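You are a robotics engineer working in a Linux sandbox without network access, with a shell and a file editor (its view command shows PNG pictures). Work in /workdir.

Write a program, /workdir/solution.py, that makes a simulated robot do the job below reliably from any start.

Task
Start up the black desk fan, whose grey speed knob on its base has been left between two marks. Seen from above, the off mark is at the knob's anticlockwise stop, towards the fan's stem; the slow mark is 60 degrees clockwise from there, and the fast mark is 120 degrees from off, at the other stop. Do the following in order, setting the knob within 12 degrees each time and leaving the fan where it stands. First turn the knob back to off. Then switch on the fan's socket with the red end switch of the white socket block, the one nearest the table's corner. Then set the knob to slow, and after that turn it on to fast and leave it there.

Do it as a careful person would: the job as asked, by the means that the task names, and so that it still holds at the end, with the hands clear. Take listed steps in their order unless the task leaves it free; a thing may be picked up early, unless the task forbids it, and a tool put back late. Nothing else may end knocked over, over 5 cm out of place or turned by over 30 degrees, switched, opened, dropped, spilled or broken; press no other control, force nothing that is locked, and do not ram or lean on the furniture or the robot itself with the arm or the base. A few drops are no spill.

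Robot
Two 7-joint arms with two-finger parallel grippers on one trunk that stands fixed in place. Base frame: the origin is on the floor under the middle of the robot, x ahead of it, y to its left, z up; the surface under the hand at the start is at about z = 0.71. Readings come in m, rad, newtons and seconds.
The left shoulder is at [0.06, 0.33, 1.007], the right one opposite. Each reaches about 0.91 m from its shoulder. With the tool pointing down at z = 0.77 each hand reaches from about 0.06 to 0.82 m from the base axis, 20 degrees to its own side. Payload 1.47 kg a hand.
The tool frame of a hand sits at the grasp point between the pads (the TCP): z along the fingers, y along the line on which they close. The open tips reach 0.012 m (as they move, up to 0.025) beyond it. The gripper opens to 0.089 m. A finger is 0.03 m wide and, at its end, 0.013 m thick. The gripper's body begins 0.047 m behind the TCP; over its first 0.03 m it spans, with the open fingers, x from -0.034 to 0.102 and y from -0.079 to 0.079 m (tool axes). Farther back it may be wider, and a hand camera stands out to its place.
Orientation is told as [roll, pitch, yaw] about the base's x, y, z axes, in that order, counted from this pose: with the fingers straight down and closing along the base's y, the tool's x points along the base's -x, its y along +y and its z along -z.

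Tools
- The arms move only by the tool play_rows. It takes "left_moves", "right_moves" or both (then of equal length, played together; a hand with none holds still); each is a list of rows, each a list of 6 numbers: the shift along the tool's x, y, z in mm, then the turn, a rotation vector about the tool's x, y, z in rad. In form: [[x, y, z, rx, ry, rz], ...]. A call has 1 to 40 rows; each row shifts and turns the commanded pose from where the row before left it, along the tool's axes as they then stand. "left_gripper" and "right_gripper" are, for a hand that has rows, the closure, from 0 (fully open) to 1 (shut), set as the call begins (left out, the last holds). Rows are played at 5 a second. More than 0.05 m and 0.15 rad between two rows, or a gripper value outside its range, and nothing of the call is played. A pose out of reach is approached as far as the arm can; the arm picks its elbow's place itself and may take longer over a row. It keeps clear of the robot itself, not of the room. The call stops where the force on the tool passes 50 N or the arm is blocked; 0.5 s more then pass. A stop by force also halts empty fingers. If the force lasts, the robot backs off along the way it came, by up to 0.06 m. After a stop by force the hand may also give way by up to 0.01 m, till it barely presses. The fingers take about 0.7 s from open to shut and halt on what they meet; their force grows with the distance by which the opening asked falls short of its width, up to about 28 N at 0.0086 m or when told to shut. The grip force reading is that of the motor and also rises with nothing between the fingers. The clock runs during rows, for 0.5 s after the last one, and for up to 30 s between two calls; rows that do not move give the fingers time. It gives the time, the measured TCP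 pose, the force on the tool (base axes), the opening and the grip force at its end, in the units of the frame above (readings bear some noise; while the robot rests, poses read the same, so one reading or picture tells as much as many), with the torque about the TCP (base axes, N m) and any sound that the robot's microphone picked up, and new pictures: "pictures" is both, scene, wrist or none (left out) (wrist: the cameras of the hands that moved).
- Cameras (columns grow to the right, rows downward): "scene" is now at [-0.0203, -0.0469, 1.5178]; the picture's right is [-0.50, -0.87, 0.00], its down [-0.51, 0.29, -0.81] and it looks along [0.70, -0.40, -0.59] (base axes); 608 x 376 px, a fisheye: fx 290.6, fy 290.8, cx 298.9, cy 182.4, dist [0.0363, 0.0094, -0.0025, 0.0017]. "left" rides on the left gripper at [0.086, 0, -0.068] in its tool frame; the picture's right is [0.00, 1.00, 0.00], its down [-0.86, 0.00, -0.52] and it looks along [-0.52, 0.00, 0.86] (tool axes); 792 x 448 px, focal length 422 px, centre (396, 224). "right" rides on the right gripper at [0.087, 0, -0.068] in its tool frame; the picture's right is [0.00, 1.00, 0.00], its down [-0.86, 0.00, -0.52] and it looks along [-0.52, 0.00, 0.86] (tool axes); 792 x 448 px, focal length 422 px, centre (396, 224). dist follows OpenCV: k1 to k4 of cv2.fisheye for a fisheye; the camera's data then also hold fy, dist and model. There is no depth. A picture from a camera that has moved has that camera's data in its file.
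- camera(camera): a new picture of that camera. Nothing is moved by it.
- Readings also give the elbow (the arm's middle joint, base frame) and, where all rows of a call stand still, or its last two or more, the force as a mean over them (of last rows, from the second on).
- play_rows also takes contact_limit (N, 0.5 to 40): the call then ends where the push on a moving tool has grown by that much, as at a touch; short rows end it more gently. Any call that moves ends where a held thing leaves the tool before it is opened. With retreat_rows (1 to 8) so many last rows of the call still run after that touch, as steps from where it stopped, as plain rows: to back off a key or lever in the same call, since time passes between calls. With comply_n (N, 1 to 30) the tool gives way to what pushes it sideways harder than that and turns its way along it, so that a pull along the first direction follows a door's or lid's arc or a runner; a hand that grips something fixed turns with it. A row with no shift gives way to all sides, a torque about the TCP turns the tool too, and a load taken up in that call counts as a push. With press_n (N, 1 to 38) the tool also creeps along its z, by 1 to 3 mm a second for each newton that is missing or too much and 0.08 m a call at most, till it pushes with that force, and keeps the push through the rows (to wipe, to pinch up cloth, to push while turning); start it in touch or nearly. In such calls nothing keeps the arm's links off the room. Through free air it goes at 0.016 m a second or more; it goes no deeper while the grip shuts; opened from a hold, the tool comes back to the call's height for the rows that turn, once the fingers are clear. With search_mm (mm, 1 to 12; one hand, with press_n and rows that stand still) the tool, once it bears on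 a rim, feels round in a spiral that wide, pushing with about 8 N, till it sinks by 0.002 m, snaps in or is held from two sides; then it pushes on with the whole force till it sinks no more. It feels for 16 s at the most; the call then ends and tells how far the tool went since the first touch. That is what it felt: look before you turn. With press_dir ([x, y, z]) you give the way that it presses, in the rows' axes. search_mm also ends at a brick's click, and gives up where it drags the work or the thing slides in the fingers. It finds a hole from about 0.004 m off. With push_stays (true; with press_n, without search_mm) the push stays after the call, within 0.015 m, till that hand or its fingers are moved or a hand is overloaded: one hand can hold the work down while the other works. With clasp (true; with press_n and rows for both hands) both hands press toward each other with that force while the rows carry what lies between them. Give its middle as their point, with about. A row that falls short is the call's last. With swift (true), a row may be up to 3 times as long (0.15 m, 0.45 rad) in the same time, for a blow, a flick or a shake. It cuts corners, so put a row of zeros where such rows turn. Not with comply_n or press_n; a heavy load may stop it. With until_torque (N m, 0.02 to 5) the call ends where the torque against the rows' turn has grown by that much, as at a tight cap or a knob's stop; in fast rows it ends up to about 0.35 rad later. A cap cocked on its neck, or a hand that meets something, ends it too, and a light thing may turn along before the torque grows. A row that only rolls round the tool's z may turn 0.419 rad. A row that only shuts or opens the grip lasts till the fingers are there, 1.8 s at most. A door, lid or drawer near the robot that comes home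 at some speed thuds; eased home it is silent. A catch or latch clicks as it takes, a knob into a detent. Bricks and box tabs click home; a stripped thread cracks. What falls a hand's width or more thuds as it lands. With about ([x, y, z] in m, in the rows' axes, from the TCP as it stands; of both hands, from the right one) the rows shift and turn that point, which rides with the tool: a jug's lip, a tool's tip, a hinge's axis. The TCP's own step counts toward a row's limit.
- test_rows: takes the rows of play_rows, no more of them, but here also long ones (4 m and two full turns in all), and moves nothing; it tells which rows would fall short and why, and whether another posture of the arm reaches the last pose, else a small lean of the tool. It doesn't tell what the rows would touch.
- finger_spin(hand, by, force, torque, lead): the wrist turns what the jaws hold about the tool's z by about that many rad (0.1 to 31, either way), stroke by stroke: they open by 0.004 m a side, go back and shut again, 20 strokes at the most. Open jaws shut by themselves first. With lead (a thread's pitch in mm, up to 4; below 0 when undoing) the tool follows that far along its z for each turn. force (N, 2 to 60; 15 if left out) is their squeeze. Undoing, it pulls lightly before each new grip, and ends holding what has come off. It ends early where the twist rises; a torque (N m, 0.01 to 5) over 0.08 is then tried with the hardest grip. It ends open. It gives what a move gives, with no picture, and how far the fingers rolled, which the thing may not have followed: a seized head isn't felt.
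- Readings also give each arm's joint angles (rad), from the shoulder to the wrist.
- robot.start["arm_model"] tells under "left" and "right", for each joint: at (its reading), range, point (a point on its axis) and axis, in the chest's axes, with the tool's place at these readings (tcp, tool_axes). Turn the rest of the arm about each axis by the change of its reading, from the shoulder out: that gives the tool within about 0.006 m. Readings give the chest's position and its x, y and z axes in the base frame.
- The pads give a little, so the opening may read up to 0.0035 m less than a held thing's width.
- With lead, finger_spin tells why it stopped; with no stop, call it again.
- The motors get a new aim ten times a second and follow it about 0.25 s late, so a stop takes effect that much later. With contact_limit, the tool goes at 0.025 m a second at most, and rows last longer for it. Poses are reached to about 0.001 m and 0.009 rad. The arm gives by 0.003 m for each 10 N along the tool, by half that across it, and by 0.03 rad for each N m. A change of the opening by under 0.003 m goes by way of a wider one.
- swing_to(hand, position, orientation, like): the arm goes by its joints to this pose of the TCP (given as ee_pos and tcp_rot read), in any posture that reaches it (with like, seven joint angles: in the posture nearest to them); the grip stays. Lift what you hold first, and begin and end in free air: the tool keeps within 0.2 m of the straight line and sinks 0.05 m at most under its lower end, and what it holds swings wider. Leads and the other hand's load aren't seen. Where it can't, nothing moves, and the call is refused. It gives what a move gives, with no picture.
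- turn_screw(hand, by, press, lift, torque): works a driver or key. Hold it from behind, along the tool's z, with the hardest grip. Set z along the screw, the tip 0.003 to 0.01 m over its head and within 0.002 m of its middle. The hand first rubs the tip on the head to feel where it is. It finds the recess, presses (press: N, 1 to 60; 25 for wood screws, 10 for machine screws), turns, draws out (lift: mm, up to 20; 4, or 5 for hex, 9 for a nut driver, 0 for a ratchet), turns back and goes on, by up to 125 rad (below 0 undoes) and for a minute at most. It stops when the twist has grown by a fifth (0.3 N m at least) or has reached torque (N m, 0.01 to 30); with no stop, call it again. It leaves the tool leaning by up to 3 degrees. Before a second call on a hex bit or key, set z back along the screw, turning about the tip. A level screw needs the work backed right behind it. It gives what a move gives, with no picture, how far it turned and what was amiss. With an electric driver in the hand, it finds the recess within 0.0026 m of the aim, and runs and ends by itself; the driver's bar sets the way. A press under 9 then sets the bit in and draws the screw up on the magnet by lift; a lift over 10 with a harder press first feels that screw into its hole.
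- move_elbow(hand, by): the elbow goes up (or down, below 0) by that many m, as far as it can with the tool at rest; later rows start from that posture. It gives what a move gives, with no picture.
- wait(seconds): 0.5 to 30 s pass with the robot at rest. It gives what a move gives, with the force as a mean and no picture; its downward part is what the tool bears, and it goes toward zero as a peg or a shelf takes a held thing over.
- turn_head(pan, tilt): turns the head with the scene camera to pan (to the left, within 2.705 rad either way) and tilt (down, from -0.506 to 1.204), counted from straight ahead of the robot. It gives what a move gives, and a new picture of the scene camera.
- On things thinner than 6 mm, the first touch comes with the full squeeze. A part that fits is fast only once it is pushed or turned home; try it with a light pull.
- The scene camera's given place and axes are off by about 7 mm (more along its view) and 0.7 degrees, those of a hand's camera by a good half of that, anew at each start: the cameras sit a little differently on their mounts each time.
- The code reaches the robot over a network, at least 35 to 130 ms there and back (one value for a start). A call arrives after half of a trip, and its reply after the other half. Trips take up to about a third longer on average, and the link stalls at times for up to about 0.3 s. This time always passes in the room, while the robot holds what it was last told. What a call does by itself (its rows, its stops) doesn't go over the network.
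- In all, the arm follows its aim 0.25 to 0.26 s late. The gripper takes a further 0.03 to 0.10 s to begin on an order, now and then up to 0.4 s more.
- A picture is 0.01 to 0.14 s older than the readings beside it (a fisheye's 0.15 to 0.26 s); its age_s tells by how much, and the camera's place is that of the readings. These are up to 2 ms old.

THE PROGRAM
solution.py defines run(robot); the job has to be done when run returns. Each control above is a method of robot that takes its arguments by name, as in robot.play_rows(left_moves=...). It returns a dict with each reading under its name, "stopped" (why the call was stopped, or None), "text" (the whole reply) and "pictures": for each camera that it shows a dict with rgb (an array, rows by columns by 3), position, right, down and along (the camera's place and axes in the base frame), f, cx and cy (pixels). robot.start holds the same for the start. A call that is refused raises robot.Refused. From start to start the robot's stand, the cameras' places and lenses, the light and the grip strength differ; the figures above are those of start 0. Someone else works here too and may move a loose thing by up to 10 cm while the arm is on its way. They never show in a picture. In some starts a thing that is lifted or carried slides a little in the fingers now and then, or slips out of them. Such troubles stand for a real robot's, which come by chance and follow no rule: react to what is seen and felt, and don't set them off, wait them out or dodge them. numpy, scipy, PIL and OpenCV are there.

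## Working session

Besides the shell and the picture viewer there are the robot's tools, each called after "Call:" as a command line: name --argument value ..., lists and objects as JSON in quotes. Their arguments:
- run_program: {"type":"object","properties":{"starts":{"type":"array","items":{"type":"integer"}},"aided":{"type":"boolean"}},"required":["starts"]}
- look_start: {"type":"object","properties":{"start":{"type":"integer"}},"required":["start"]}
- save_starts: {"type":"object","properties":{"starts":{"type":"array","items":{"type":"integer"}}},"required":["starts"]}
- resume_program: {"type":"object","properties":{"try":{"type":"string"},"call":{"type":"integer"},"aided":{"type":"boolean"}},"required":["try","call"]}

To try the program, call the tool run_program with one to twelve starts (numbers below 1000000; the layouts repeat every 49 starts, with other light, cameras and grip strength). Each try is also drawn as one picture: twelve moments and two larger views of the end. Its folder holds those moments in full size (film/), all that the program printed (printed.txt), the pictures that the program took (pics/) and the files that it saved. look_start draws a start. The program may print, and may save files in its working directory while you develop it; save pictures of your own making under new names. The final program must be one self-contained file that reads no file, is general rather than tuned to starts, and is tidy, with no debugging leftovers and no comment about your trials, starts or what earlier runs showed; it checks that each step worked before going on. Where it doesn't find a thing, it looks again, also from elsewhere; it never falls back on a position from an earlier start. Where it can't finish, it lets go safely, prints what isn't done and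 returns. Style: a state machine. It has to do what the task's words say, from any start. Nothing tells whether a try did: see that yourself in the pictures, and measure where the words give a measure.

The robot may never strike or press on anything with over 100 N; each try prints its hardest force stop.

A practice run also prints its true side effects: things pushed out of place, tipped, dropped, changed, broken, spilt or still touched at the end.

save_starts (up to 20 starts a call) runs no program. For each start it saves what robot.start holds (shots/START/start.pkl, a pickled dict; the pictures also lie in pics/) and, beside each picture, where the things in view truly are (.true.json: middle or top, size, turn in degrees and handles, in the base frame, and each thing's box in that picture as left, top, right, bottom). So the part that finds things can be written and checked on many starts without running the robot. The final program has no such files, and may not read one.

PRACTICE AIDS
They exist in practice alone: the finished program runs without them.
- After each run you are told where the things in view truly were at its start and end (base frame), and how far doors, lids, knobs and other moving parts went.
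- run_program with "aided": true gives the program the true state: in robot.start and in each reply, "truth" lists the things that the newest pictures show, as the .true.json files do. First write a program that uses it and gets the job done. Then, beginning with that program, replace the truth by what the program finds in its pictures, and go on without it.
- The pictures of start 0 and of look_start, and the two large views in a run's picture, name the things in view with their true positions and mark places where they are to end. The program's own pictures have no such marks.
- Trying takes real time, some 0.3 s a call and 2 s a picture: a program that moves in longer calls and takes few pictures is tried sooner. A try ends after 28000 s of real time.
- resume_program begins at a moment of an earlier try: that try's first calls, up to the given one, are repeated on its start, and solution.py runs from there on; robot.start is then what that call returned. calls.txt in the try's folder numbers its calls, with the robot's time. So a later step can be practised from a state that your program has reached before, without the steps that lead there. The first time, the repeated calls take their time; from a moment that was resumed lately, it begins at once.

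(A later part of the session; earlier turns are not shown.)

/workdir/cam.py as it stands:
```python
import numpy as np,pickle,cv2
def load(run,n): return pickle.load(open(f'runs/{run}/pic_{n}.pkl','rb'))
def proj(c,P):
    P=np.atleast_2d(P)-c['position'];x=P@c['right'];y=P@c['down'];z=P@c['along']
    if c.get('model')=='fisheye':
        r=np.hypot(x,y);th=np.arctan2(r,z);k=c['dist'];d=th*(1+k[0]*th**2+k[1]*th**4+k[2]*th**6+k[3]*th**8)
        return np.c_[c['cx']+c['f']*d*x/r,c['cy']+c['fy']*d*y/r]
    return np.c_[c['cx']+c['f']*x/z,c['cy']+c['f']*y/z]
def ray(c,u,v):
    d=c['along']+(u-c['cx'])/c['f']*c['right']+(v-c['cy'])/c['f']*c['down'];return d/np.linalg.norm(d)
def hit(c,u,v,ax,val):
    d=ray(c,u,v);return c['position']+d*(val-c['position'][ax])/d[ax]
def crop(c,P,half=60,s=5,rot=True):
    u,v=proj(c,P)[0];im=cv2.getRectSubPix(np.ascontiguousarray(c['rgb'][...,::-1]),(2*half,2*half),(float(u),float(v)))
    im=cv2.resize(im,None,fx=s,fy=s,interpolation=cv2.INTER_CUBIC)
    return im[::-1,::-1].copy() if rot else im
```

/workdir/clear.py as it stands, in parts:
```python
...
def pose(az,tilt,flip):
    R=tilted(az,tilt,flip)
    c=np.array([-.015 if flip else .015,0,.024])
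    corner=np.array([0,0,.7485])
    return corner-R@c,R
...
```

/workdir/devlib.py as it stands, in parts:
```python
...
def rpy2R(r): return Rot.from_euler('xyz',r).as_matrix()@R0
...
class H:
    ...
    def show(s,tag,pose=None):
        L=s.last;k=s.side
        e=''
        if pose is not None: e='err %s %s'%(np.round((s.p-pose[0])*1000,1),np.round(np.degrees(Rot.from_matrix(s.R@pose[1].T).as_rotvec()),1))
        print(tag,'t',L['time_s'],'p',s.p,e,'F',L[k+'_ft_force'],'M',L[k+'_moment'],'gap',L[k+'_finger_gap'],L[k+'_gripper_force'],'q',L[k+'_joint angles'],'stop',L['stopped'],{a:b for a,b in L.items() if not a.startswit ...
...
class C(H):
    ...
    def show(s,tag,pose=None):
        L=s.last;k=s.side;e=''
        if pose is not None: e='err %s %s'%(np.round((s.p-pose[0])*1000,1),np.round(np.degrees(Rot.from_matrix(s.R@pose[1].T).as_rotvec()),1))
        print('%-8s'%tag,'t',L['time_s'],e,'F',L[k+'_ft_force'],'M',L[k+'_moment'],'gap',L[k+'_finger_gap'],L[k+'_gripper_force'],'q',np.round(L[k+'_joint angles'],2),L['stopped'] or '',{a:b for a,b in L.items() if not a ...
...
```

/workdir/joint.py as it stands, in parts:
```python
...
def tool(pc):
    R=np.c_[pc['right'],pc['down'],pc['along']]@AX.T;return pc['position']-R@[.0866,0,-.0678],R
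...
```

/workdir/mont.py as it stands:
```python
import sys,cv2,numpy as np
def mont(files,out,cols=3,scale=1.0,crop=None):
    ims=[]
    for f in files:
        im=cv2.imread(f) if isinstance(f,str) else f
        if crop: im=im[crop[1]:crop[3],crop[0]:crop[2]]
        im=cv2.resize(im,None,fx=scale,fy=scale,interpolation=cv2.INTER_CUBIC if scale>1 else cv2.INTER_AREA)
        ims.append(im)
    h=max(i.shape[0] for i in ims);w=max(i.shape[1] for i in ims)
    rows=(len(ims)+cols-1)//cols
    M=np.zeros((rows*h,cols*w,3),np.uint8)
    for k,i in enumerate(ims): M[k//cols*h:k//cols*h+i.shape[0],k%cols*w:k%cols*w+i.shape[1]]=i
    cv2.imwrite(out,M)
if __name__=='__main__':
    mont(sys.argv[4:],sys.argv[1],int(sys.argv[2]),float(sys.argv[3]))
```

```bash
cd /workdir && cat > part1.py <<'E'
"""Start up the desk fan: knob to off, socket switched on, knob to slow, knob to fast.

The head camera finds the fan and the row of switches. The hand cameras then fit outline
models of the fan and of the end switch, both to aim the fingers and to check every step.
The left hand turns the knob in short strokes from under the fan's cage; the right hand
presses the switch. Lengths are in metres, angles in degrees unless a name says otherwise.
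"""

from collections import namedtuple
from itertools import permutations

import cv2
import numpy as np
from scipy.ndimage import maximum_filter
from scipy.spatial.transform import Rotation

UP = np.array([0.0, 0.0, 1.0])
TOOL_DOWN = np.diag([-1.0, 1.0, -1.0])
TABLE_Z = 0.71

# The fan: the knob stands on a round pedestal on the base, in front of the stem.
BASE_RADIUS = 0.1032
KNOB_OFFSET = 0.0645
KNOB_HEIGHT = 0.036
OFF, SLOW, FAST = 0.0, 60.0, 120.0

# A rocker switch: the height of its pivot over the table, and how far it leans either way.
ROCKER_HEIGHT = 0.037
ROCKER_LEAN = 10.0

Part = namedtuple("Part", "corners contrast")
Fan = namedtuple("Fan", "knob front setting")
Switch = namedtuple("Switch", "pivot heading lean")
SwitchRow = namedtuple("SwitchRow", "end outward")


# ---------------------------------------------------------------- geometry

def heading_of(vector):
    return np.degrees(np.arctan2(vector[1], vector[0]))


def toward(heading):
    return np.array([np.cos(np.radians(heading)), np.sin(np.radians(heading)), 0.0])


def wrap(angle):
    return (angle + 180) % 360 - 180


def rotation(axis, angle):
    return Rotation.from_euler(axis, angle, degrees=True).as_matrix()


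def ring(radius, height, count=48):
    angle = np.linspace(0, 2 * np.pi, count, endpoint=False)
    return np.c_[radius * np.cos(angle), radius * np.sin(angle), np.full(count, height)]


def box(xs, ys, zs):
    return np.array([[x, y, z] for x in xs for y in ys for z in zs])


# ---------------------------------------------------------------- outline models
# A model is a list of convex parts. A part's contrast is +1 where it is lighter than what
# lies round it, -1 where it is darker and 0 where it only hides the parts listed before it.

FINGER_SLABS = [box((-0.0147, 0.0147), (0.0, 0.004), (-0.045, 0.0128)),
                box((-0.0161, 0.0161), (0.003, 0.0067), (-0.045, 0.0112)),
                box((-0.0084, 0.0084), (0.003, 0.0133), (-0.045, 0.0016))]
FAN_BASE = np.vstack([ring(BASE_RADIUS, 0, 96), ring(BASE_RADIUS, 0.0124, 96), ring(0.03, 0.034)])
FAN_STEM = np.vstack([ring(0.022, 0.03, 16), ring(0.022, 0.2, 16)])
PEDESTAL = np.vstack([ring(0.034, -0.02, 24), ring(0.034, 0, 24)])
KNOB_BODY = np.vstack([ring(0.0162, 0.0005), ring(0.0149, 0.0143)])
KNOB_FIN = np.vstack([box((-0.0148, 0.0148), (-0.0037, 0.0037), (0.015, 0.0249)),
                      box((-0.013, 0.013), (-0.003, 0.003), (0.0259,))])
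ROCKER = box((-0.0175, 0.0175), (-0.0108, 0.0108), (-0.0018, 0.0056))


def fan_model(state):
    knob, front, setting = state[:3], state[3], state[4]
    foot = knob - KNOB_OFFSET * toward(front) - KNOB_HEIGHT * UP
    return [Part(FAN_BASE + foot, -1), Part(FAN_STEM + foot, 0), Part(PEDESTAL + knob, 0),
            Part(KNOB_BODY + knob, 1), Part(KNOB_FIN @ rotation("z", front - setting).T + knob, 1)]


def rocker_model(state):
    pivot, heading, lean = state[:3], state[3], state[4]
    return [Part(ROCKER @ (rotation("z", heading) @ rotation("y", lean)).T + pivot, 1)]


# ---------------------------------------------------------------- pictures

class View:
    """A picture with its camera; mount is the camera's shift and turn from its given place."""

    def __init__(self, picture, mount=(0, 0, 0, 0, 0, 0)):
        self.lens = picture
        axes = np.c_[picture["right"], picture["down"], picture["along"]]
        self.axes = axes @ Rotation.from_rotvec(mount[3:]).as_matrix()
        self.position = picture["position"] + axes @ mount[:3]
        self.rgb = cv2.GaussianBlur(picture["rgb"].astype(np.float32), (0, 0), 0.6)
        self.rgb *= 1 / max(float(np.percentile(self.rgb, 90)), 1.0)
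        self.light = self.rgb.mean(axis=2)
        self.red = (self.rgb[..., 0] - self.rgb[..., 1:].max(axis=2)) / (self.rgb[..., 0] + 0.15)

    def project(self, points):
        lens = self.lens
        local = (np.asarray(points) - self.position) @ self.axes
        side, depth = local[..., :2], local[..., 2:]
        if lens.get("model") == "fisheye":
            radius = np.linalg.norm(side, axis=-1, keepdims=True) + 1e-9
            angle = np.arctan2(radius, depth)
            flat = side / radius * angle * np.polyval([*lens["dist"][::-1], 1], angle ** 2)
        else:
            flat = side / np.maximum(depth, 1e-3)
        return flat * [lens["f"], lens.get("fy", lens["f"])] + [lens["cx"], lens["cy"]]

    def sample(self, image, points):
        """The image at a 2D array of points of the room; NaN where they are out of the picture."""
        return read_pixels(image, self.project(points))


def read_pixels(image, pixels):
    return cv2.remap(image, pixels.astype(np.float32), None, cv2.INTER_LINEAR, borderValue=(np.nan,) * 3)


def level_grid(xs, ys, height):
    return np.stack(np.meshgrid(xs, ys, [height], indexing="ij"), axis=-1)[:, :, 0]


def trace_outline(view, parts, count=150):
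    """Points on the model's visible outline, as blends of its corners, with the direction
    in which the picture should get lighter there and the part that each belongs to."""
    corners = view.project(np.vstack([part.corners for part in parts])).astype(np.float32)
    ends = np.cumsum([0] + [len(part.corners) for part in parts])
    hulls = [a + cv2.convexHull(corners[a:b], returnPoints=False).ravel() for a, b in zip(ends, ends[1:])]
    blends, normals, owners = [], [], []
    for index, (part, hull) in enumerate(zip(parts, hulls)):
        if not part.contrast:
            continue
        following = np.roll(hull, -1)
        sides = corners[following] - corners[hull]
        lengths = np.linalg.norm(sides, axis=1) + 1e-6
        run = np.r_[0, np.cumsum(lengths)]
        spots = (np.arange(count) + 0.5) / count * run[-1]
        side = np.searchsorted(run, spots) - 1
        share = (spots - run[side]) / lengths[side]
        blend = np.zeros((count, len(corners)))
        blend[np.arange(count), hull[side]] = 1 - share
        blend[np.arange(count), following[side]] = share
        pixels = blend @ corners
        seen = np.all((pixels > 3) & (pixels < np.array(view.light.shape[::-1]) - 4), axis=1)
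        for other, cover in enumerate(hulls):
            if other > index or (other < index and parts[other].contrast == part.contrast):
                seen &= [cv2.pointPolygonTest(corners[cover], tuple(p), True) < -1 for p in pixels]
        inward = sides[side][:, ::-1] * [-1, 1] / lengths[side, None]
        blends.append(blend[seen])
        normals.append(part.contrast * inward[seen])
        owners.append(np.full(seen.sum(), index))
    return np.vstack(blends), np.vstack(normals), np.concatenate(owners)


def find_edges(image, pixels, normals, reach):
    """How far along each normal the image rises most clearly, and a trust of 0 to 1 in that edge."""
    steps = np.arange(-reach - 1, reach + 1.1, 0.5)
    profile = read_pixels(image, pixels[:, None] + steps[:, None] * normals[:, None])
    slope = np.nan_to_num(profile[:, 2:] - profile[:, :-2])
    peaks = (slope[:, 1:-1] >= slope[:, 2:]) & (slope[:, 1:-1] >= slope[:, :-2])
    clarity = slope[:, 1:-1] / (np.nan_to_num(np.abs(profile[:, 2:-2])) + 0.1)
    best = np.argmax(peaks * clarity * (1 - 0.5 * (steps[2:-2] / reach) ** 2), axis=1)
    each = np.arange(len(best))
    before, top, after = (slope[each, best + k] for k in range(3))
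    nudge = np.clip(0.5 * (before - after) / np.minimum(before - 2 * top + after, -1e-6), -1, 1)
    return steps[best + 2] + 0.5 * nudge, peaks[each, best] * np.clip(top / 0.02 - 1, 0, 1)


def fit_outline(views, channel, model, guess, spread, reaches):
    """Move the model from the guess until its outline lies on the edges in the views.

    spread is the guess's uncertainty, reaches the search distance in pixels for each round.
    Returns the state and, for each part, the share of its outline that met an edge.
    """
    state, spread = np.array(guess, float), np.array(spread, float)
    for reach in reaches:
        parts = model(state)
        corners = np.vstack([part.corners for part in parts])
        nudged = [np.vstack([part.corners for part in model(state + 0.01 * d)]) for d in np.diag(spread)]
        found = []
        for view in views:
            blend, normals, owner = trace_outline(view, parts)
            if not len(blend):
                return state, np.zeros(len(parts))
            pixels = blend @ view.project(corners)
            rates = np.array([np.sum((blend @ view.project(c) - pixels) * normals, axis=1) for c in nudged])
            found.append((rates.T / 0.01, owner, *find_edges(getattr(view, channel), pixels, normals, reach)))
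        rates, owner, miss, trust = (np.concatenate(column) for column in zip(*found))
        step = np.zeros(len(state))
        for width in np.geomspace(reach, max(0.7, reach / 6), 8):
            weight = trust / (1 + ((miss - rates @ step) / width) ** 2) ** 2 / reach
            step = np.linalg.solve(rates.T @ (rates * weight[:, None]) + np.eye(len(state)),
                                   rates.T @ (weight * miss) - (state - guess) / spread)
        state = state + step * spread
    met = trust * (np.abs(miss - rates @ step) < 1.2)
    return state, np.array([met[owner == k].sum() / max(20, np.sum(owner == k)) for k in range(len(parts))])


def find_mount(picture, pose, gap):
    """How a hand's camera truly sits, from where the open fingers show in it; None if they don't show."""
    view = View(picture)
    fingers = [((slab + [0, gap / 2, 0]) * [1, side, 1]) @ pose[1].T + pose[0]
               for side in (1, -1) for slab in FINGER_SLABS]

    def model(mount):
        axes = view.axes @ Rotation.from_rotvec(mount[3:]).as_matrix()
        place = view.position + view.axes @ mount[:3]
        return [Part((corners - place) @ axes @ view.axes.T + view.position, -1) for corners in fingers]

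    mount, met = fit_outline([view], "light", model, np.zeros(6), [0.0025] * 3 + [0.003] * 3, (24, 16, 10, 6, 3, 2))
    return (mount, met)
E
cat > t1.py <<'E'
from part1 import *
import pickle,time
from devlib import rpy2R
from cam import load
np.set_printoptions(precision=2,suppress=True,linewidth=200)
g,M=pickle.load(open('geo.pkl','rb'))
t=time.time();A=[]
for s in range(49):
    st=pickle.load(open(f'shots/{s}/start.pkl','rb'))
    for c in ('left','right'):
        m,met=find_mount(st['pictures'][c],(np.array(st[c+'_ee_pos']),rpy2R(st[c+'_tcp_rot'])),.089);A.append(np.r_[m*1000,met.mean()])
        if met.mean()<.75 or np.abs(m-M[s,c])[:3].max()>.001: print(s,c,m*1000,M[s,c]*1000,met)
A=np.array(A);print(A.mean(0),A.std(0),(time.time()-t)/98)
from joint import tool
for s in (0,1,2,8,16,27):
  for n in 'fl far v0 v1 fr s0a s1a'.split():
    d=load(f'010_start{s}',n);m,met=find_mount(d['pic'],tool(d['pic']),.089);print(s,n,m*1000,met.mean().round(2))
E
python3 t1.py
```

```text
0 left [ 1.35 -2.37 -5.16  0.57  0.68  1.21] [ 1.35 -2.81 -4.65 -2.69  1.92  4.28] [0.97 0.6  0.95 0.14 0.   0.95]
0 right [-4.2   2.98  2.28  0.05 -2.41 -3.23] [-2.83  2.36  2.52 -5.18 -8.67 -2.68] [0.83 0.65 0.65 0.93 0.6  1.  ]
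1 left [-0.6   1.74 -1.33 -0.22  0.3   0.84] [ 1.58  2.57  5.2  -3.13  2.28 -2.78] [0.42 0.5  0.92 0.03 0.05 0.82]
1 right [ 0.55 -0.38  1.47  0.49  0.3   0.19] [ 0.56 -0.78  2.82 -1.46  9.   -0.4 ] [0.48 0.5  0.9  0.   0.   0.77]
2 left [-0.9   0.69 -1.45  0.53  0.35  0.05] [-1.95  0.23 -1.53 -0.67  7.63 -1.27] [0.93 0.65 1.   0.82 0.1  0.95]
2 right [-2.55  3.57  2.47 -0.01 -0.05  0.37] [ 0.17  0.53 -1.06 -6.96 -0.83 -1.73] [0.48 0.5  1.   0.02 0.   0.83]
3 left [-2.8  -4.   -1.44  0.34  0.63  3.4 ] [-0.6  -0.12 -0.91 -0.18 -0.33 -0.4 ] [0.88 0.65 0.85 0.74 0.   0.75]
3 right [-0.35 -2.87  8.55  1.27  1.03  3.04] [ 0.32  1.56  1.34 -0.19  0.42  0.49] [0.76 0.55 0.6  0.9  0.55 0.6 ]
4 left [-2.15 -2.21  3.59  0.79  1.37  4.2 ] [-1.96 -1.96  3.84  1.23  2.02  5.92] [0.92 0.6  0.8  0.74 0.1  0.5 ]
4 right [-0.69  2.7  -3.31 -0.27 -0.71 -1.16] [-0.26  2.09 -2.94 -0.73 -0.81 -1.91] [0.15 0.05 0.95 0.41 0.5  0.92]
5 left [ 1.43 -0.11 -8.07 -0.06  1.54  2.22] [ 1.26 -2.36 -3.65  0.36  1.99  1.76] [0.97 0.6  0.96 0.26 0.5  0.96]
5 right [-3.13 -1.75  7.87  1.09 -0.22  1.4 ] [-2.8   0.89  2.28  0.17 -0.75  1.36] [0.83 0.55 0.65 0.91 0.6  0.65]
7 left [ 1.14 -2.16 -0.42  0.56  1.32  0.85] [ 0.48 -2.01 -0.63  0.74  2.05  1.59] [0.93 0.6  0.85 0.43 0.1  0.85]
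7 right [-0.46 -0.13  8.76  0.4  -0.92 -3.27] [ 0.05  3.33  2.27 -1.27  0.12 -0.23] [0.87 0.6  0.7  0.96 0.6  0.75]
8 left [ 0.28 -3.05  3.41  1.13  1.01  2.44] [-0.18 -2.88  3.98  1.15  6.7   3.56] [0.92 0.6  0.75 0.39 0.65 0.7 ]
8 right [-1.09  1.49 -3.87 -0.17  0.79  2.76] [ -1.07  -3.25   4.07  -5.48 -14.04  -8.89] [0.45 0.03 0.61 0.09 0.05 0.68]
9 left [-0.67  1.32 -4.06 -0.04  0.62  2.41] [-0.27  1.15 -4.01 -0.65  0.95  3.23] [0.94 0.65 0.96 0.71 0.   0.85]
9 right [-4.8  -3.41  7.48  1.46 -0.57  1.37] [-0.95 -0.72 -0.01  0.57  0.1   0.47] [0.9  0.6  0.6  0.95 0.6  0.6 ]
10 left [-1.09 -1.91  1.65  0.69  0.67  1.49] [-1.33 -1.79  1.34  0.32  0.45  1.4 ] [0.92 0.65 0.85 0.19 0.65 0.9 ]
11 left [ 2.08 -1.12  3.23  0.51  1.1   1.52] [ 1.67 -0.54  3.28  0.07  0.92  0.9 ] [0.88 0.6  0.85 0.69 0.1  0.57]
11 right [-1.84 -2.83  9.86  1.65  0.63  2.78] [-1.45  1.78  1.44  0.05 -0.23  0.83] [0.9  0.5  0.55 0.9  0.55 0.55]
12 left [-3.57 -4.18 -3.57  0.65 -0.68  0.32] [-2.52 -4.17 -2.04  0.73 -1.36 -0.36] [0.89 0.6  0.9  0.48 0.11 0.79]
12 right [ 1.37 -0.9  -5.65 -0.08  0.75 -0.52] [-0.65 -0.48 -1.22 -0.56  0.38  1.21] [0.11 0.39 0.96 0.93 0.65 1.  ]
13 left [-2.53  0.79  3.54  0.42 -0.54  1.64] [-2.27  1.06  3.44 -0.03 -1.2   1.75] [0.89 0.65 0.95 0.55 0.35 0.79]
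13 right [-2.21  0.25  8.24  0.81  1.11  4.1 ] [ 0.41 -1.09  2.19  0.88  0.64  0.63] [0.87 0.55 0.75 0.91 0.55 0.75]
14 left [ 0.5  -1.36 -4.74  0.27  1.06  1.51] [ 0.66 -1.16 -4.62  0.3   1.81  2.41] [0.97 0.6  0.95 0.43 0.03 0.56]
15 left [ 0.52 -0.11  4.04  0.49 -0.23 -0.12] [ 0.65  0.34  4.03  0.27 -0.29 -1.2 ] [0.88 0.6  0.9  0.44 0.   0.79]
15 right [-0.23 -0.64  8.76  0.96 -0.31 -0.71] [-0.41  2.89  2.2  -0.78 -0.22 -0.53] [0.96 0.6  0.65 0.96 0.6  0.7 ]
16 left [ 0.92 -1.32 -3.32  0.28 -0.25 -0.99] [ 0.63 -1.7  -2.96 -3.53 -1.02 -1.45] [0.93 0.65 1.   0.55 0.   0.77]
17 left [-1.53  0.57  0.85  0.81  0.25  0.34] [-1.64  0.47  0.69  0.74  0.15  0.32] [0.93 0.6  1.   0.19 0.41 0.82]
18 left [ 1.15 -1.01  2.33  0.78  1.34  1.69] [ 0.56 -0.93  2.37  0.96  1.81  1.03] [0.93 0.6  0.85 0.65 0.   0.8 ]
18 right [ 1.24 -3.19  2.95  0.87  1.96  4.43] [ 1.73 -3.46  2.82  1.57  3.07  4.84] [0.96 0.6  0.7  0.79 0.65 0.7 ]
19 left [-1.81 -1.69 -1.57  0.5  -0.93  0.23] [-2.   -1.9  -1.94  0.04 -2.    0.47] [0.93 0.6  0.95 0.14 0.6  1.  ]
20 left [ 0.64  0.35 -1.36  0.4  -0.43  1.37] [ 0.32  0.21 -1.29  0.15 -1.08  0.87] [0.9  0.65 1.   0.76 0.   0.9 ]
21 left [0.44 4.11 0.59 0.18 0.83 1.5 ] [ 0.77  4.    0.48 -1.03  1.23  1.51] [0.94 0.65 0.92 0.19 0.62 0.96]
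22 left [ 0.73 -5.34  7.43  1.61  0.23 -0.1 ] [ 0.52 -0.37 -0.26  0.24  0.5   0.1 ] [0.85 0.6  0.5  0.5  0.27 0.5 ]
23 left [-0.23  2.93 -8.41 -0.37  0.66  1.76] [ 0.15 -0.29 -2.72 -0.24  0.95  0.74] [0.94 0.7  0.83 0.8  0.3  0.47]
23 right [-2.28 -4.61  2.01  1.37 -0.99 -1.35] [ 0.49  2.39 -0.64 -0.93  0.52 -0.26] [0.91 0.6  0.7  0.92 0.6  0.7 ]
24 left [-1.63 -0.31  0.46  0.26 -0.49 -2.15] [-1.77  0.29  0.67 -0.28 -0.72 -3.2 ] [0.86 0.6  1.   0.68 0.   0.9 ]
24 right [-4.91 -2.25  4.7   0.9   0.74  5.59] [-3.27  0.6   3.65  0.67 -0.82  1.88] [0.91 0.55 0.7  0.87 0.6  0.65]
25 left [-2.53  0.35  5.79  0.09 -0.67 -0.11] [-2.25 -0.07  5.73 -0.18 -1.26 -0.94] [0.92 0.6  0.85 0.56 0.07 0.55]
26 left [-2.95 -2.04  8.9   0.87 -2.09 -4.67] [-0.11 -1.64  1.51  0.74 -0.23  0.17] [0.91 0.55 0.6  0.59 0.09 0.6 ]
28 left [-1.68  2.48 -2.04  0.13 -0.36  1.23] [-1.69  2.62 -2.07 -0.39 -0.75  1.66] [0.94 0.6  0.92 0.62 0.13 0.68]
28 right [-0.37  1.56  2.23  0.53 -0.11 -0.14] [-0.29  0.98  1.93  0.59 -0.38 -0.32] [0.11 0.05 0.82 0.5  0.5  0.95]
29 left [ 3.27 -2.76  0.23  0.56  0.58 -0.22] [ 1.36 -0.73  1.28  0.68  0.38 -0.3 ] [0.16 0.25 0.5  0.12 0.19 0.55]
30 left [ 1.18  3.42 -1.28 -0.06  0.64 -1.35] [ 1.    3.9  -1.34 -1.17  0.96 -1.9 ] [0.94 0.65 0.92 0.72 0.02 0.72]
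30 right [-2.2   1.83  5.03  0.98 -0.66  0.12] [ 0.08  1.08 -0.81 -0.11 -0.93 -1.13] [0.85 0.65 0.95 0.93 0.55 0.95]
31 left [-0.11 -1.83 -1.03  0.58 -0.25 -0.35] [-0.41 -1.17 -1.43  1.11 -1.26 -4.15] [0.89 0.6  0.95 0.36 0.4  0.95]
31 right [ 3.78  5.13 -2.17 -0.39 -0.3  -1.69] [ 1.63 -0.23 -0.84 -0.08  0.55 -0.49] [0.6  0.65 0.85 0.94 0.6  0.85]
32 left [ 0.99 -1.75  3.84  0.5   0.05 -1.3 ] [ 1.36 -1.5   3.85  0.77  0.51 -2.15] [0.92 0.6  0.8  0.47 0.05 0.49]
32 right [-2.33 -4.01 -2.35  0.62 -2.5  -4.87] [-2.67 -3.95 -2.47  0.94 -4.18 -6.87] [0.71 0.65 0.85 0.96 0.5  0.8 ]
33 left [ 1.94 -2.8  -0.63  1.1  -0.22 -1.52] [ 2.25 -3.06 -0.81  1.67  0.33 -0.9 ] [0.88 0.65 0.85 0.19 0.6  0.84]
33 right [ 5.13 -6.16  0.29  1.43  0.04 -2.1 ] [ 2.76 -2.33 -1.04  0.82  1.23 -0.19] [0.71 0.6  0.7  0.91 0.6  0.65]
34 left [ 2.24 -3.95 -3.63  0.68  1.55  1.2 ] [ 1.6  -3.99 -3.45  0.94  2.22  1.22] [0.93 0.6  0.9  0.65 0.13 0.95]
34 right [-0.11 -1.11  9.38  0.79  1.14  2.11] [ 0.33  0.94  6.43 -0.16  1.13  0.67] [0.91 0.6  0.65 0.86 0.55 0.6 ]
35 left [ 2.04 -4.11 -1.71  0.79  1.25  1.93] [ 1.85 -3.49 -1.88  0.96  2.11  2.89] [0.96 0.6  0.9  0.79 0.47 0.11]
36 left [ 0.92 -1.8  -2.34  0.72  1.17  1.72] [ 1.34 -2.18 -2.16  0.96  2.54  3.77] [0.93 0.6  1.   0.11 0.5  0.9 ]
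36 right [ 0.3   0.11  3.1   0.32 -0.23 -0.61] [0.35 0.38 3.34 0.23 0.05 0.25] [0.12 0.   0.57 0.46 0.45 0.85]
37 left [-0.58  0.7  -2.46 -0.19  0.55  0.44] [-0.86  0.77 -2.29 -0.78  0.67  0.47] [0.43 0.5  0.91 0.17 0.   0.82]
37 right [ 0.37 -1.93  5.97  1.06  0.57  0.32] [0.73 0.59 1.28 0.33 0.7  0.14] [0.13 0.05 0.51 0.57 0.45 0.6 ]
38 left [ 5.   -0.6   0.65  0.97  0.75 -1.71] [ 4.4  -0.36  0.84  0.47  1.53 -2.66] [0.93 0.6  0.95 0.51 0.56 0.95]
38 right [ 0.67 -4.7  -0.85  1.16 -0.   -0.23] [ 0.9  -5.02 -0.98  1.99  0.32 -0.84] [0.83 0.6  0.75 0.96 0.6  0.75]
39 left [-1.53 -0.73  6.22  0.95 -0.76 -1.3 ] [-1.3   1.59  3.62  0.01 -1.04  0.  ] [0.88 0.55 0.8  0.13 0.6  0.8 ]
40 left [-3.4   1.82 -4.14 -0.1  -0.73  2.61] [-2.9   1.63 -4.55 -0.79 -1.33  2.73] [0.91 0.65 0.92 0.19 0.35 0.82]
40 right [-2.19 -3.12  6.44  1.41  0.66  4.21] [-2.44  1.58 -0.34 -0.39 -0.61  1.1 ] [0.86 0.6  0.65 0.91 0.55 0.7 ]
41 left [-5.1  -0.27  1.32  0.31 -1.53 -0.52] [-2.07 -2.67 -1.81  0.65 -1.16  0.17] [0.89 0.6  0.95 0.39 0.08 0.87]
42 left [-0.36  4.51  2.65  0.   -0.1  -0.1 ] [-0.35  4.22  2.71 -0.64 -0.12 -0.07] [0.26 0.25 0.65 0.48 0.05 0.65]
43 left [-0.35 -0.92  3.43  0.72 -0.01  0.39] [-0.34 -1.12  2.85  1.41 -0.35 -0.01] [0.48 0.45 0.75 0.19 0.   0.53]
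43 right [-2.03 -3.91  3.15  1.   -1.05 -1.4 ] [-2.27 -3.55  3.6   0.93 -1.94 -2.46] [0.96 0.6  0.7  0.92 0.6  0.7 ]
44 left [-1.23  1.75 -8.93  0.11  0.79  3.32] [-1.01 -0.93 -2.75  0.34  0.09  1.01] [0.94 0.65 0.82 0.52 0.3  0.78]
45 left [ 2.33 -0.7  -1.54  0.55  0.48  0.53] [ 1.72 -0.36 -1.66  0.66  0.77  0.91] [0.43 0.5  0.86 0.03 0.03 0.72]
46 right [ 4.07 -3.77 -2.46  0.44  0.93 -0.3 ] [ 1.76  0.53 -0.72 -0.23  0.74 -0.11] [0.48 0.5  0.8  0.04 0.   0.22]
47 left [ 3.41 -1.43  0.6   0.44  0.88 -0.51] [ 3.26 -1.5   0.15  0.62  1.56 -1.5 ] [0.89 0.6  0.9  0.4  0.   0.68]
48 left [-4.46  2.13 -3.6  -0.02 -0.88 -0.03] [-2.74  1.57  2.42 -0.36 -0.85  0.65] [0.28 0.2  0.64 0.39 0.1  0.62]
[-0.06 -0.64  0.58  0.59  0.18  0.42  0.67] [2.2  2.41 4.12 0.46 0.96 2.11 0.13] 0.25278326686547725
0 fl [ 1.2916 -2.4231 -4.8002  0.5506  1.4572  2.394 ] 0.73
0 far [ 1.2996 -2.4574 -4.8671  0.6158  0.9536  2.2073] 0.79
0 v0 [ 1.2862 -2.4139 -4.9044  0.877   0.7938  1.3956] 0.64
0 v1 [ 1.3583 -2.3657 -5.3863  0.8945  0.9363  1.9877] 0.65
0 fr [-3.6326  2.8764  2.3338  0.1873 -2.1766 -3.4309] 0.78
0 s0a [-3.593   2.8937  2.2915  0.3629 -2.1734 -2.9921] 0.82
0 s1a [-3.6113  2.8592  2.3776  0.4294 -2.3197 -3.5429] 0.81
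1 fl [ 1.8571  2.9164  5.095   0.431   0.5993 -1.4136] 0.82
1 far [ 1.8252  2.9048  5.0487  0.3326  0.4073 -1.6027] 0.83
1 v0 [ 1.8698  2.9017  4.9837  0.6517  0.3074 -1.4214] 0.69
1 v1 [ 1.8684  2.9525  4.3476  0.4953  0.2151 -1.3794] 0.67
1 fr [ 1.1244 -0.7515  1.8948  0.6064  0.3917  0.149 ] 0.36
1 s0a [ 1.1337 -0.3348  1.2007  0.4709  0.2809  0.0727] 0.41
1 s1a [ 1.1149 -0.4912  1.3936  0.443   0.5684  0.1837] 0.38
2 fl [-1.0833  0.5142 -1.8707  0.7055  0.429  -0.4411] 0.85
2 far [-1.0927  0.4923 -1.896   0.7554  0.235  -0.7749] 0.82
2 v0 [-1.0413  0.4534 -1.7816  0.675   0.3844 -0.2667] 0.68
2 v1 [-1.0152  0.446  -1.7588  0.7378  0.2836  0.1228] 0.7
2 fr [ 3.2272  3.9413  2.1666 -0.1671 -0.0334 -0.9625] 0.42
2 s0a [ 0.0974 -2.3383  4.6315  0.5416 -0.5092 -1.8303] 0.31
2 s1a [ 0.1189  4.391   8.6913  0.7267 -0.9013 -2.3068] 0.75
8 fl [ 0.3597 -2.8417  3.8123  1.157   1.3344  2.6824] 0.71
8 far [ 0.3979 -2.8915  4.0093  0.9269  1.4024  3.3212] 0.73
8 v0 [ 0.3593 -2.7648  3.814   1.0558  0.6082  1.5601] 0.57
8 v1 [ 0.3878 -2.8158  3.7817  1.01    0.7133  1.9098] 0.59
8 fr [-1.464  -1.8867  1.4401  0.6978 -0.0482  0.1055] 0.36
8 s0a [-1.5245 -1.9212  1.5008  0.886  -0.2232 -0.4528] 0.4
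8 s1a [-1.5193 -1.8945  1.4777  0.773  -0.2012 -0.2452] 0.44
16 fl [ 0.4859 -1.2464 -3.2472  0.3407 -0.4572 -2.4839] 0.81
16 far [ 0.4994 -1.3028 -3.2319  0.1953 -0.8195 -2.525 ] 0.82
16 v0 [ 0.6209 -1.3776 -2.9581  0.4207 -0.3322 -0.4636] 0.65
16 v1 [ 0.5584 -1.2139 -3.8679  0.4591 -0.1877 -1.2615] 0.65
16 fr [ 1.0326 -1.9837 -0.9962  1.0706 -0.6149 -3.3514] 0.68
16 s0a [ 1.0716 -1.9705 -1.0934  1.1483 -0.5119 -3.4873] 0.78
16 s1a [ 1.0083 -2.0063 -1.1016  1.1061 -0.5107 -4.0569] 0.77
27 fl [ 2.391  -0.929   0.1779  0.6382  1.9793  3.602 ] 0.76
27 far [ 2.4107 -0.9511  0.1896  0.6297  1.9482  3.6328] 0.79
27 v0 [ 2.3647 -0.844   0.0495  0.6823  1.1642  1.9213] 0.64
27 v1 [ 2.3836 -0.8728  0.1672  0.6712  1.3323  2.4328] 0.66
27 fr [ 2.0402 -2.1424 -0.0434  0.9674  1.134   2.6905] 0.71
27 s0a [ 2.0336 -2.1383 -0.1043  0.914   1.323   2.8147] 0.8
27 s1a [ 2.0391 -2.1301 -0.0805  1.0219  1.1546  2.6261] 0.78
```

```bash
cd /workdir && cat > t2.py <<'E'
from part1 import *
import pickle,time
from devlib import rpy2R
from cam import load
from joint import tool
from mont import mont
def draw(v,parts,s=1):
    im=np.ascontiguousarray((255*(v.lens['rgb'][...,::-1]/255)**.6).astype(np.uint8));im=cv2.resize(im,None,fx=s,fy=s,interpolation=cv2.INTER_CUBIC)
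    b,n,o=trace_outline(v,parts);px=b@v.project(np.vstack([p.corners for p in parts]))
    for p in px: cv2.circle(im,tuple(int(x) for x in (p+.5)*s),1,(0,255,0),-1)
    return im
if __name__=='__main__':
  ims=[]
  for s,n in ((1,'fr'),(2,'fr'),(2,'s1a'),(8,'fr'),(27,'fr')):
    d=load(f'010_start{s}',n);pose=tool(d['pic']);m,met=find_mount(d['pic'],pose,.089)
    fingers = [Part(((slab + [0, .089 / 2, 0]) * [1, side, 1]) @ pose[1].T + pose[0],-1) for side in (1, -1) for slab in FINGER_SLABS]
    ims.append(draw(View(d['pic'],m),fingers,2)[540:])
  mont(ims,'v/a.png',1,1.)
E
python3 t2.py
```

```text
(no output)
```

View /workdir/v/a.png

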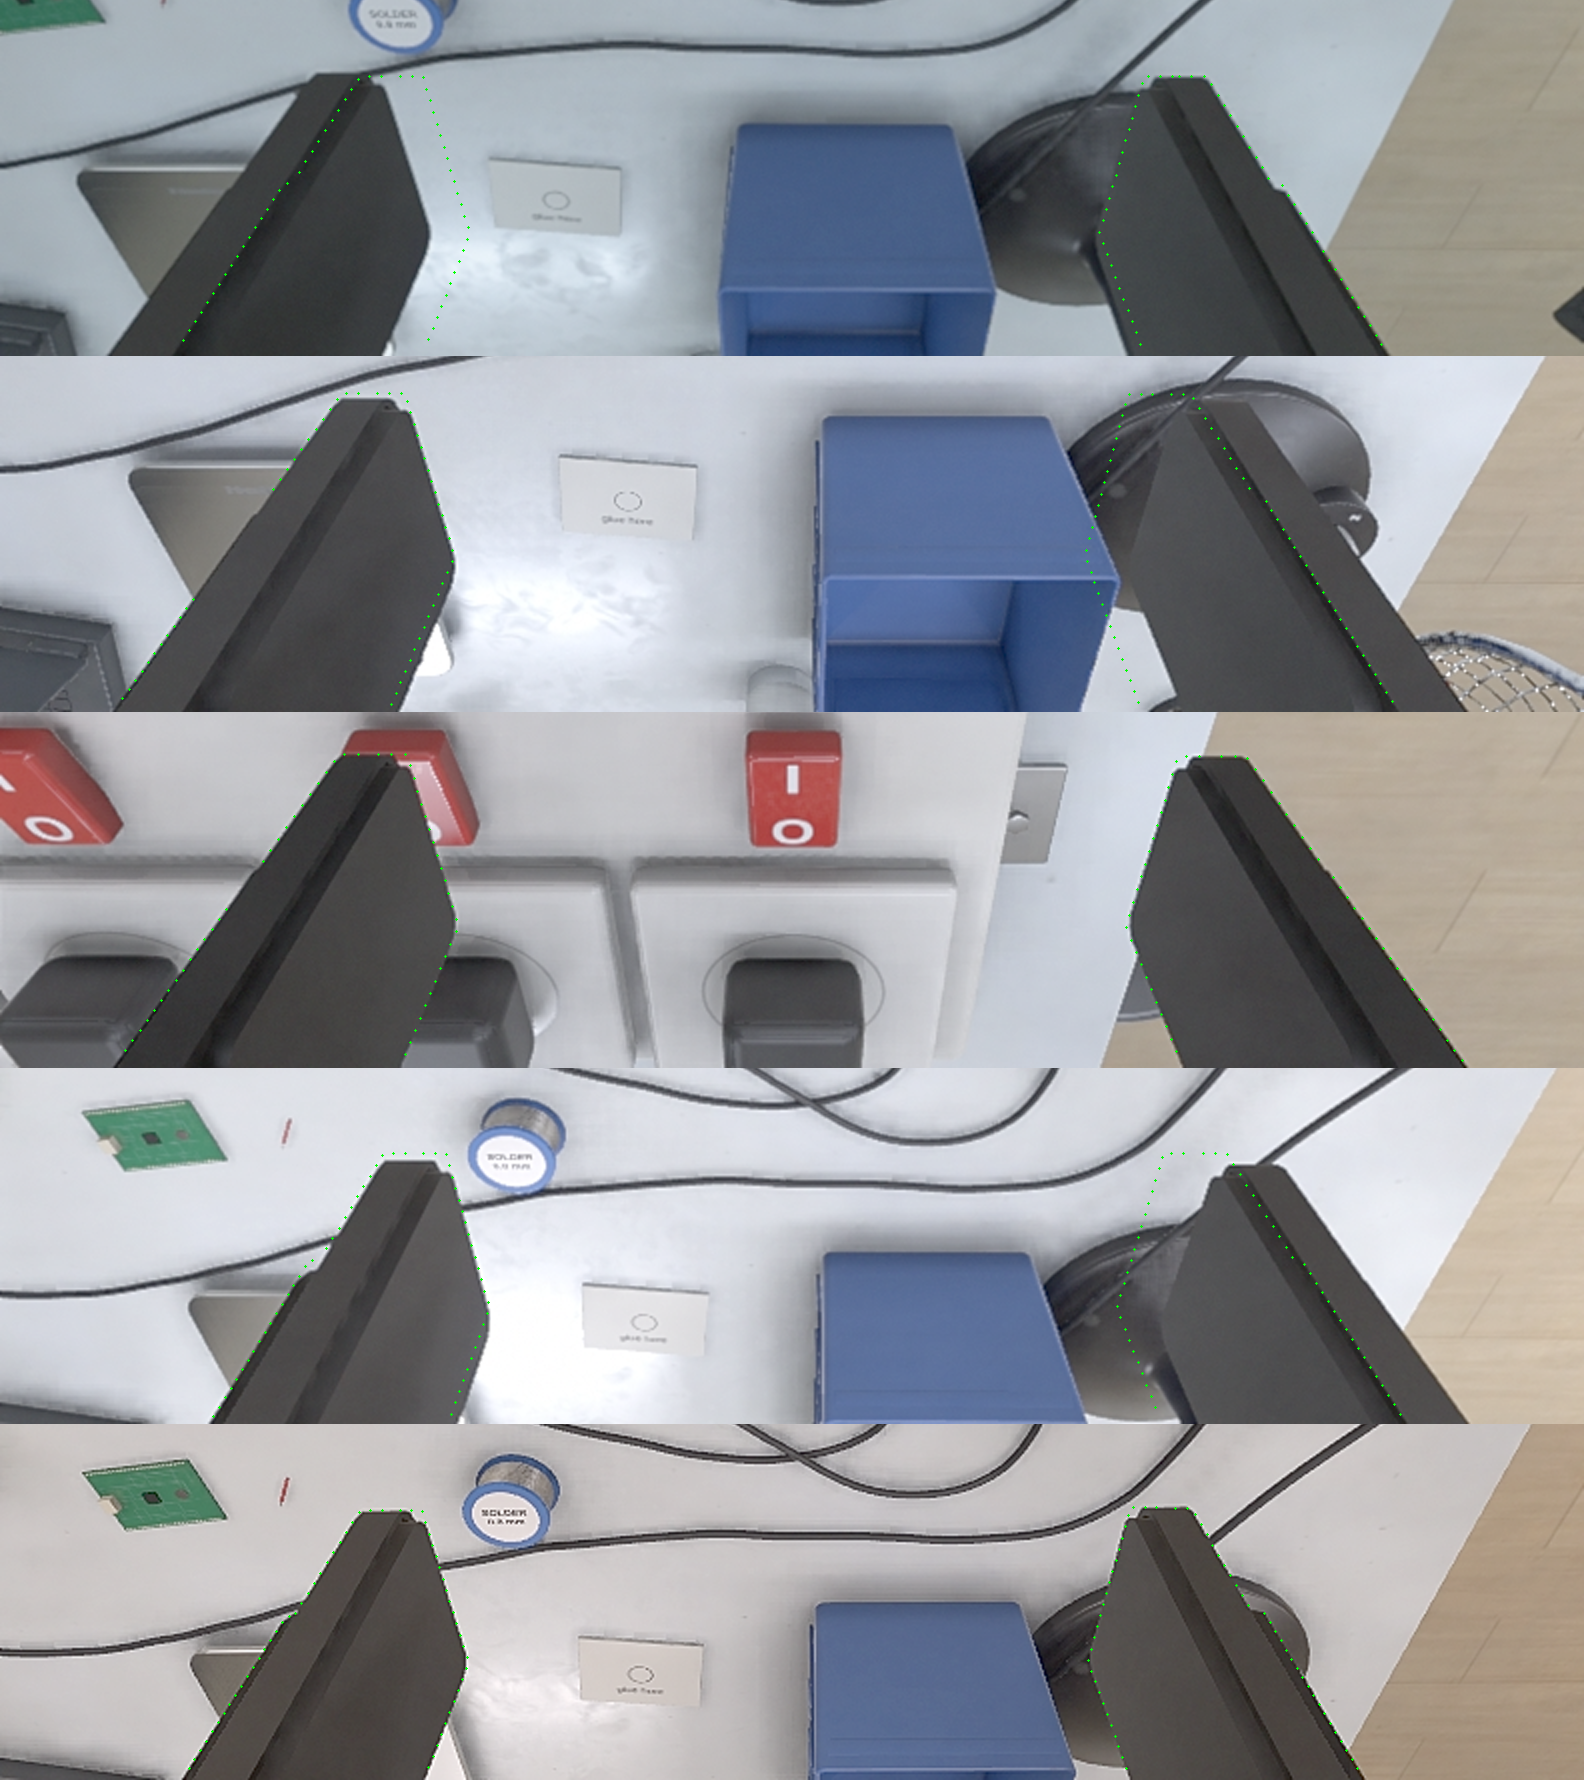

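```bash
cd /workdir && python3 - <<'E'
s=open('part1.py').read()
s=s.replace('''def find_mount(''','''def best_outline(views, channel, model, guesses, spread, reaches):
    fits = [fit_outline(views, channel, model, guess, spread, reaches) for guess in guesses]
    return max(fits, key=lambda fit: fit[1].sum())


def find_mount(''')
s=s.replace('''    mount, met = fit_outline([view], "light", model, np.zeros(6), [0.0025] * 3 + [0.003] * 3, (24, 16, 10, 6, 3, 2))
''','''    spread = [0.003, 0.003, 0.005, 0.003, 0.003, 0.003]
    guesses = [[*shift, 0, 0, 0] for shift in box((-0.003, 0.003), (-0.003, 0.003), (-0.009, 0, 0.009))]
    rough, _ = best_outline([view], "light", model, guesses, spread, (20, 10, 4))
    mount, met = fit_outline([view], "light", model, [*rough[:3], 0, 0, 0], spread, (6, 3, 2))
''')
open('part1.py','w').write(s)
E
nproc; cat > t1.py <<'E'
from part1 import *
import pickle,time
from multiprocessing import Pool
from devlib import rpy2R
from cam import load
from joint import tool
np.set_printoptions(precision=2,suppress=True,linewidth=200)
cv2.setNumThreads(1)
def f(a):
    s,c=a;st=pickle.load(open(f'shots/{s}/start.pkl','rb'))
    return find_mount(st['pictures'][c],tool(st['pictures'][c]),.089)
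K=[(s,c) for s in range(49) for c in ('left','right')];t=time.time()
R=Pool(4).map(f,K);print(time.time()-t)
A=np.array([np.r_[m*1000,met.mean()] for m,met in R]);print(A.mean(0),A.std(0),np.abs(A).max(0))
for k,a,r in zip(K,A,R):
    if a[-1]<.62:print(k,a,r[1])
pickle.dump({k:r[0] for k,r in zip(K,R)},open('m0.pkl','wb'))
E
OMP_NUM_THREADS=1 python3 t1.py
```

```text
2
79.17223000526428
[-0.02 -0.72  1.72  0.49  0.12  0.11  0.7 ] [2.47 2.51 4.76 0.31 0.84 2.2  0.09] [ 6.14  7.44 12.07  1.37  2.17  5.85  0.86]
(0, 'left') [ 1.33 -2.33 -5.02  0.63  0.45  0.98  0.6 ] [0.93 0.6  0.95 0.14 0.   0.95]
(4, 'left') [-2.02 -2.06  3.87  0.31  1.94  4.77  0.61] [0.92 0.6  0.8  0.73 0.1  0.48]
(11, 'left') [ 1.74 -0.52  3.29  0.13  0.41  0.96  0.62] [0.88 0.6  0.85 0.69 0.1  0.58]
(14, 'left') [ 0.7  -1.06 -4.84  0.4   0.66  1.03  0.56] [0.97 0.65 0.82 0.43 0.03 0.47]
(15, 'left') [ 0.75  0.3   4.17  0.15 -0.17 -0.    0.59] [0.88 0.6  0.85 0.44 0.   0.79]
(22, 'left') [ 0.56 -5.09  7.6   0.37 -0.03 -0.33  0.56] [0.85 0.55 0.5  0.62 0.33 0.5 ]
(25, 'left') [-2.34 -0.06  5.79 -0.05 -0.26 -0.95  0.59] [0.92 0.6  0.85 0.56 0.08 0.55]
(26, 'left') [-3.11 -1.79  9.48 -0.25 -0.27 -0.7   0.53] [0.91 0.6  0.65 0.39 0.02 0.6 ]
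(29, 'left') [ 3.34 -7.44  7.45  0.16 -0.01 -0.37  0.42] [0.85 0.6  0.4  0.   0.28 0.4 ]
(32, 'left') [ 1.55 -1.63  4.1   0.14  0.11 -0.49  0.56] [0.92 0.6  0.8  0.43 0.06 0.57]
(36, 'right') [-2.61  0.97  9.82 -0.03 -0.28 -0.97  0.61] [0.72 0.6  0.   0.91 0.6  0.8 ]
(39, 'left') [-1.42 -0.27  6.77  0.39 -0.32 -0.66  0.61] [0.92 0.6  0.75 0.12 0.5  0.75]
(42, 'left') [-0.5  -0.56 10.8   0.22 -0.86 -2.94  0.57] [0.9  0.6  0.65 0.73 0.03 0.5 ]
(43, 'left') [ 2.64 -0.58  9.5   0.55  0.28  1.16  0.52] [0.96 0.55 0.7  0.26 0.   0.63]
(47, 'left') [ 3.51 -1.59  0.29  0.2   0.41 -0.    0.58] [0.89 0.6  0.9  0.4  0.   0.68]
(48, 'left') [-4.65 -2.75  5.34  0.47 -0.56 -0.39  0.55] [0.91 0.6  0.7  0.38 0.02 0.68]
```

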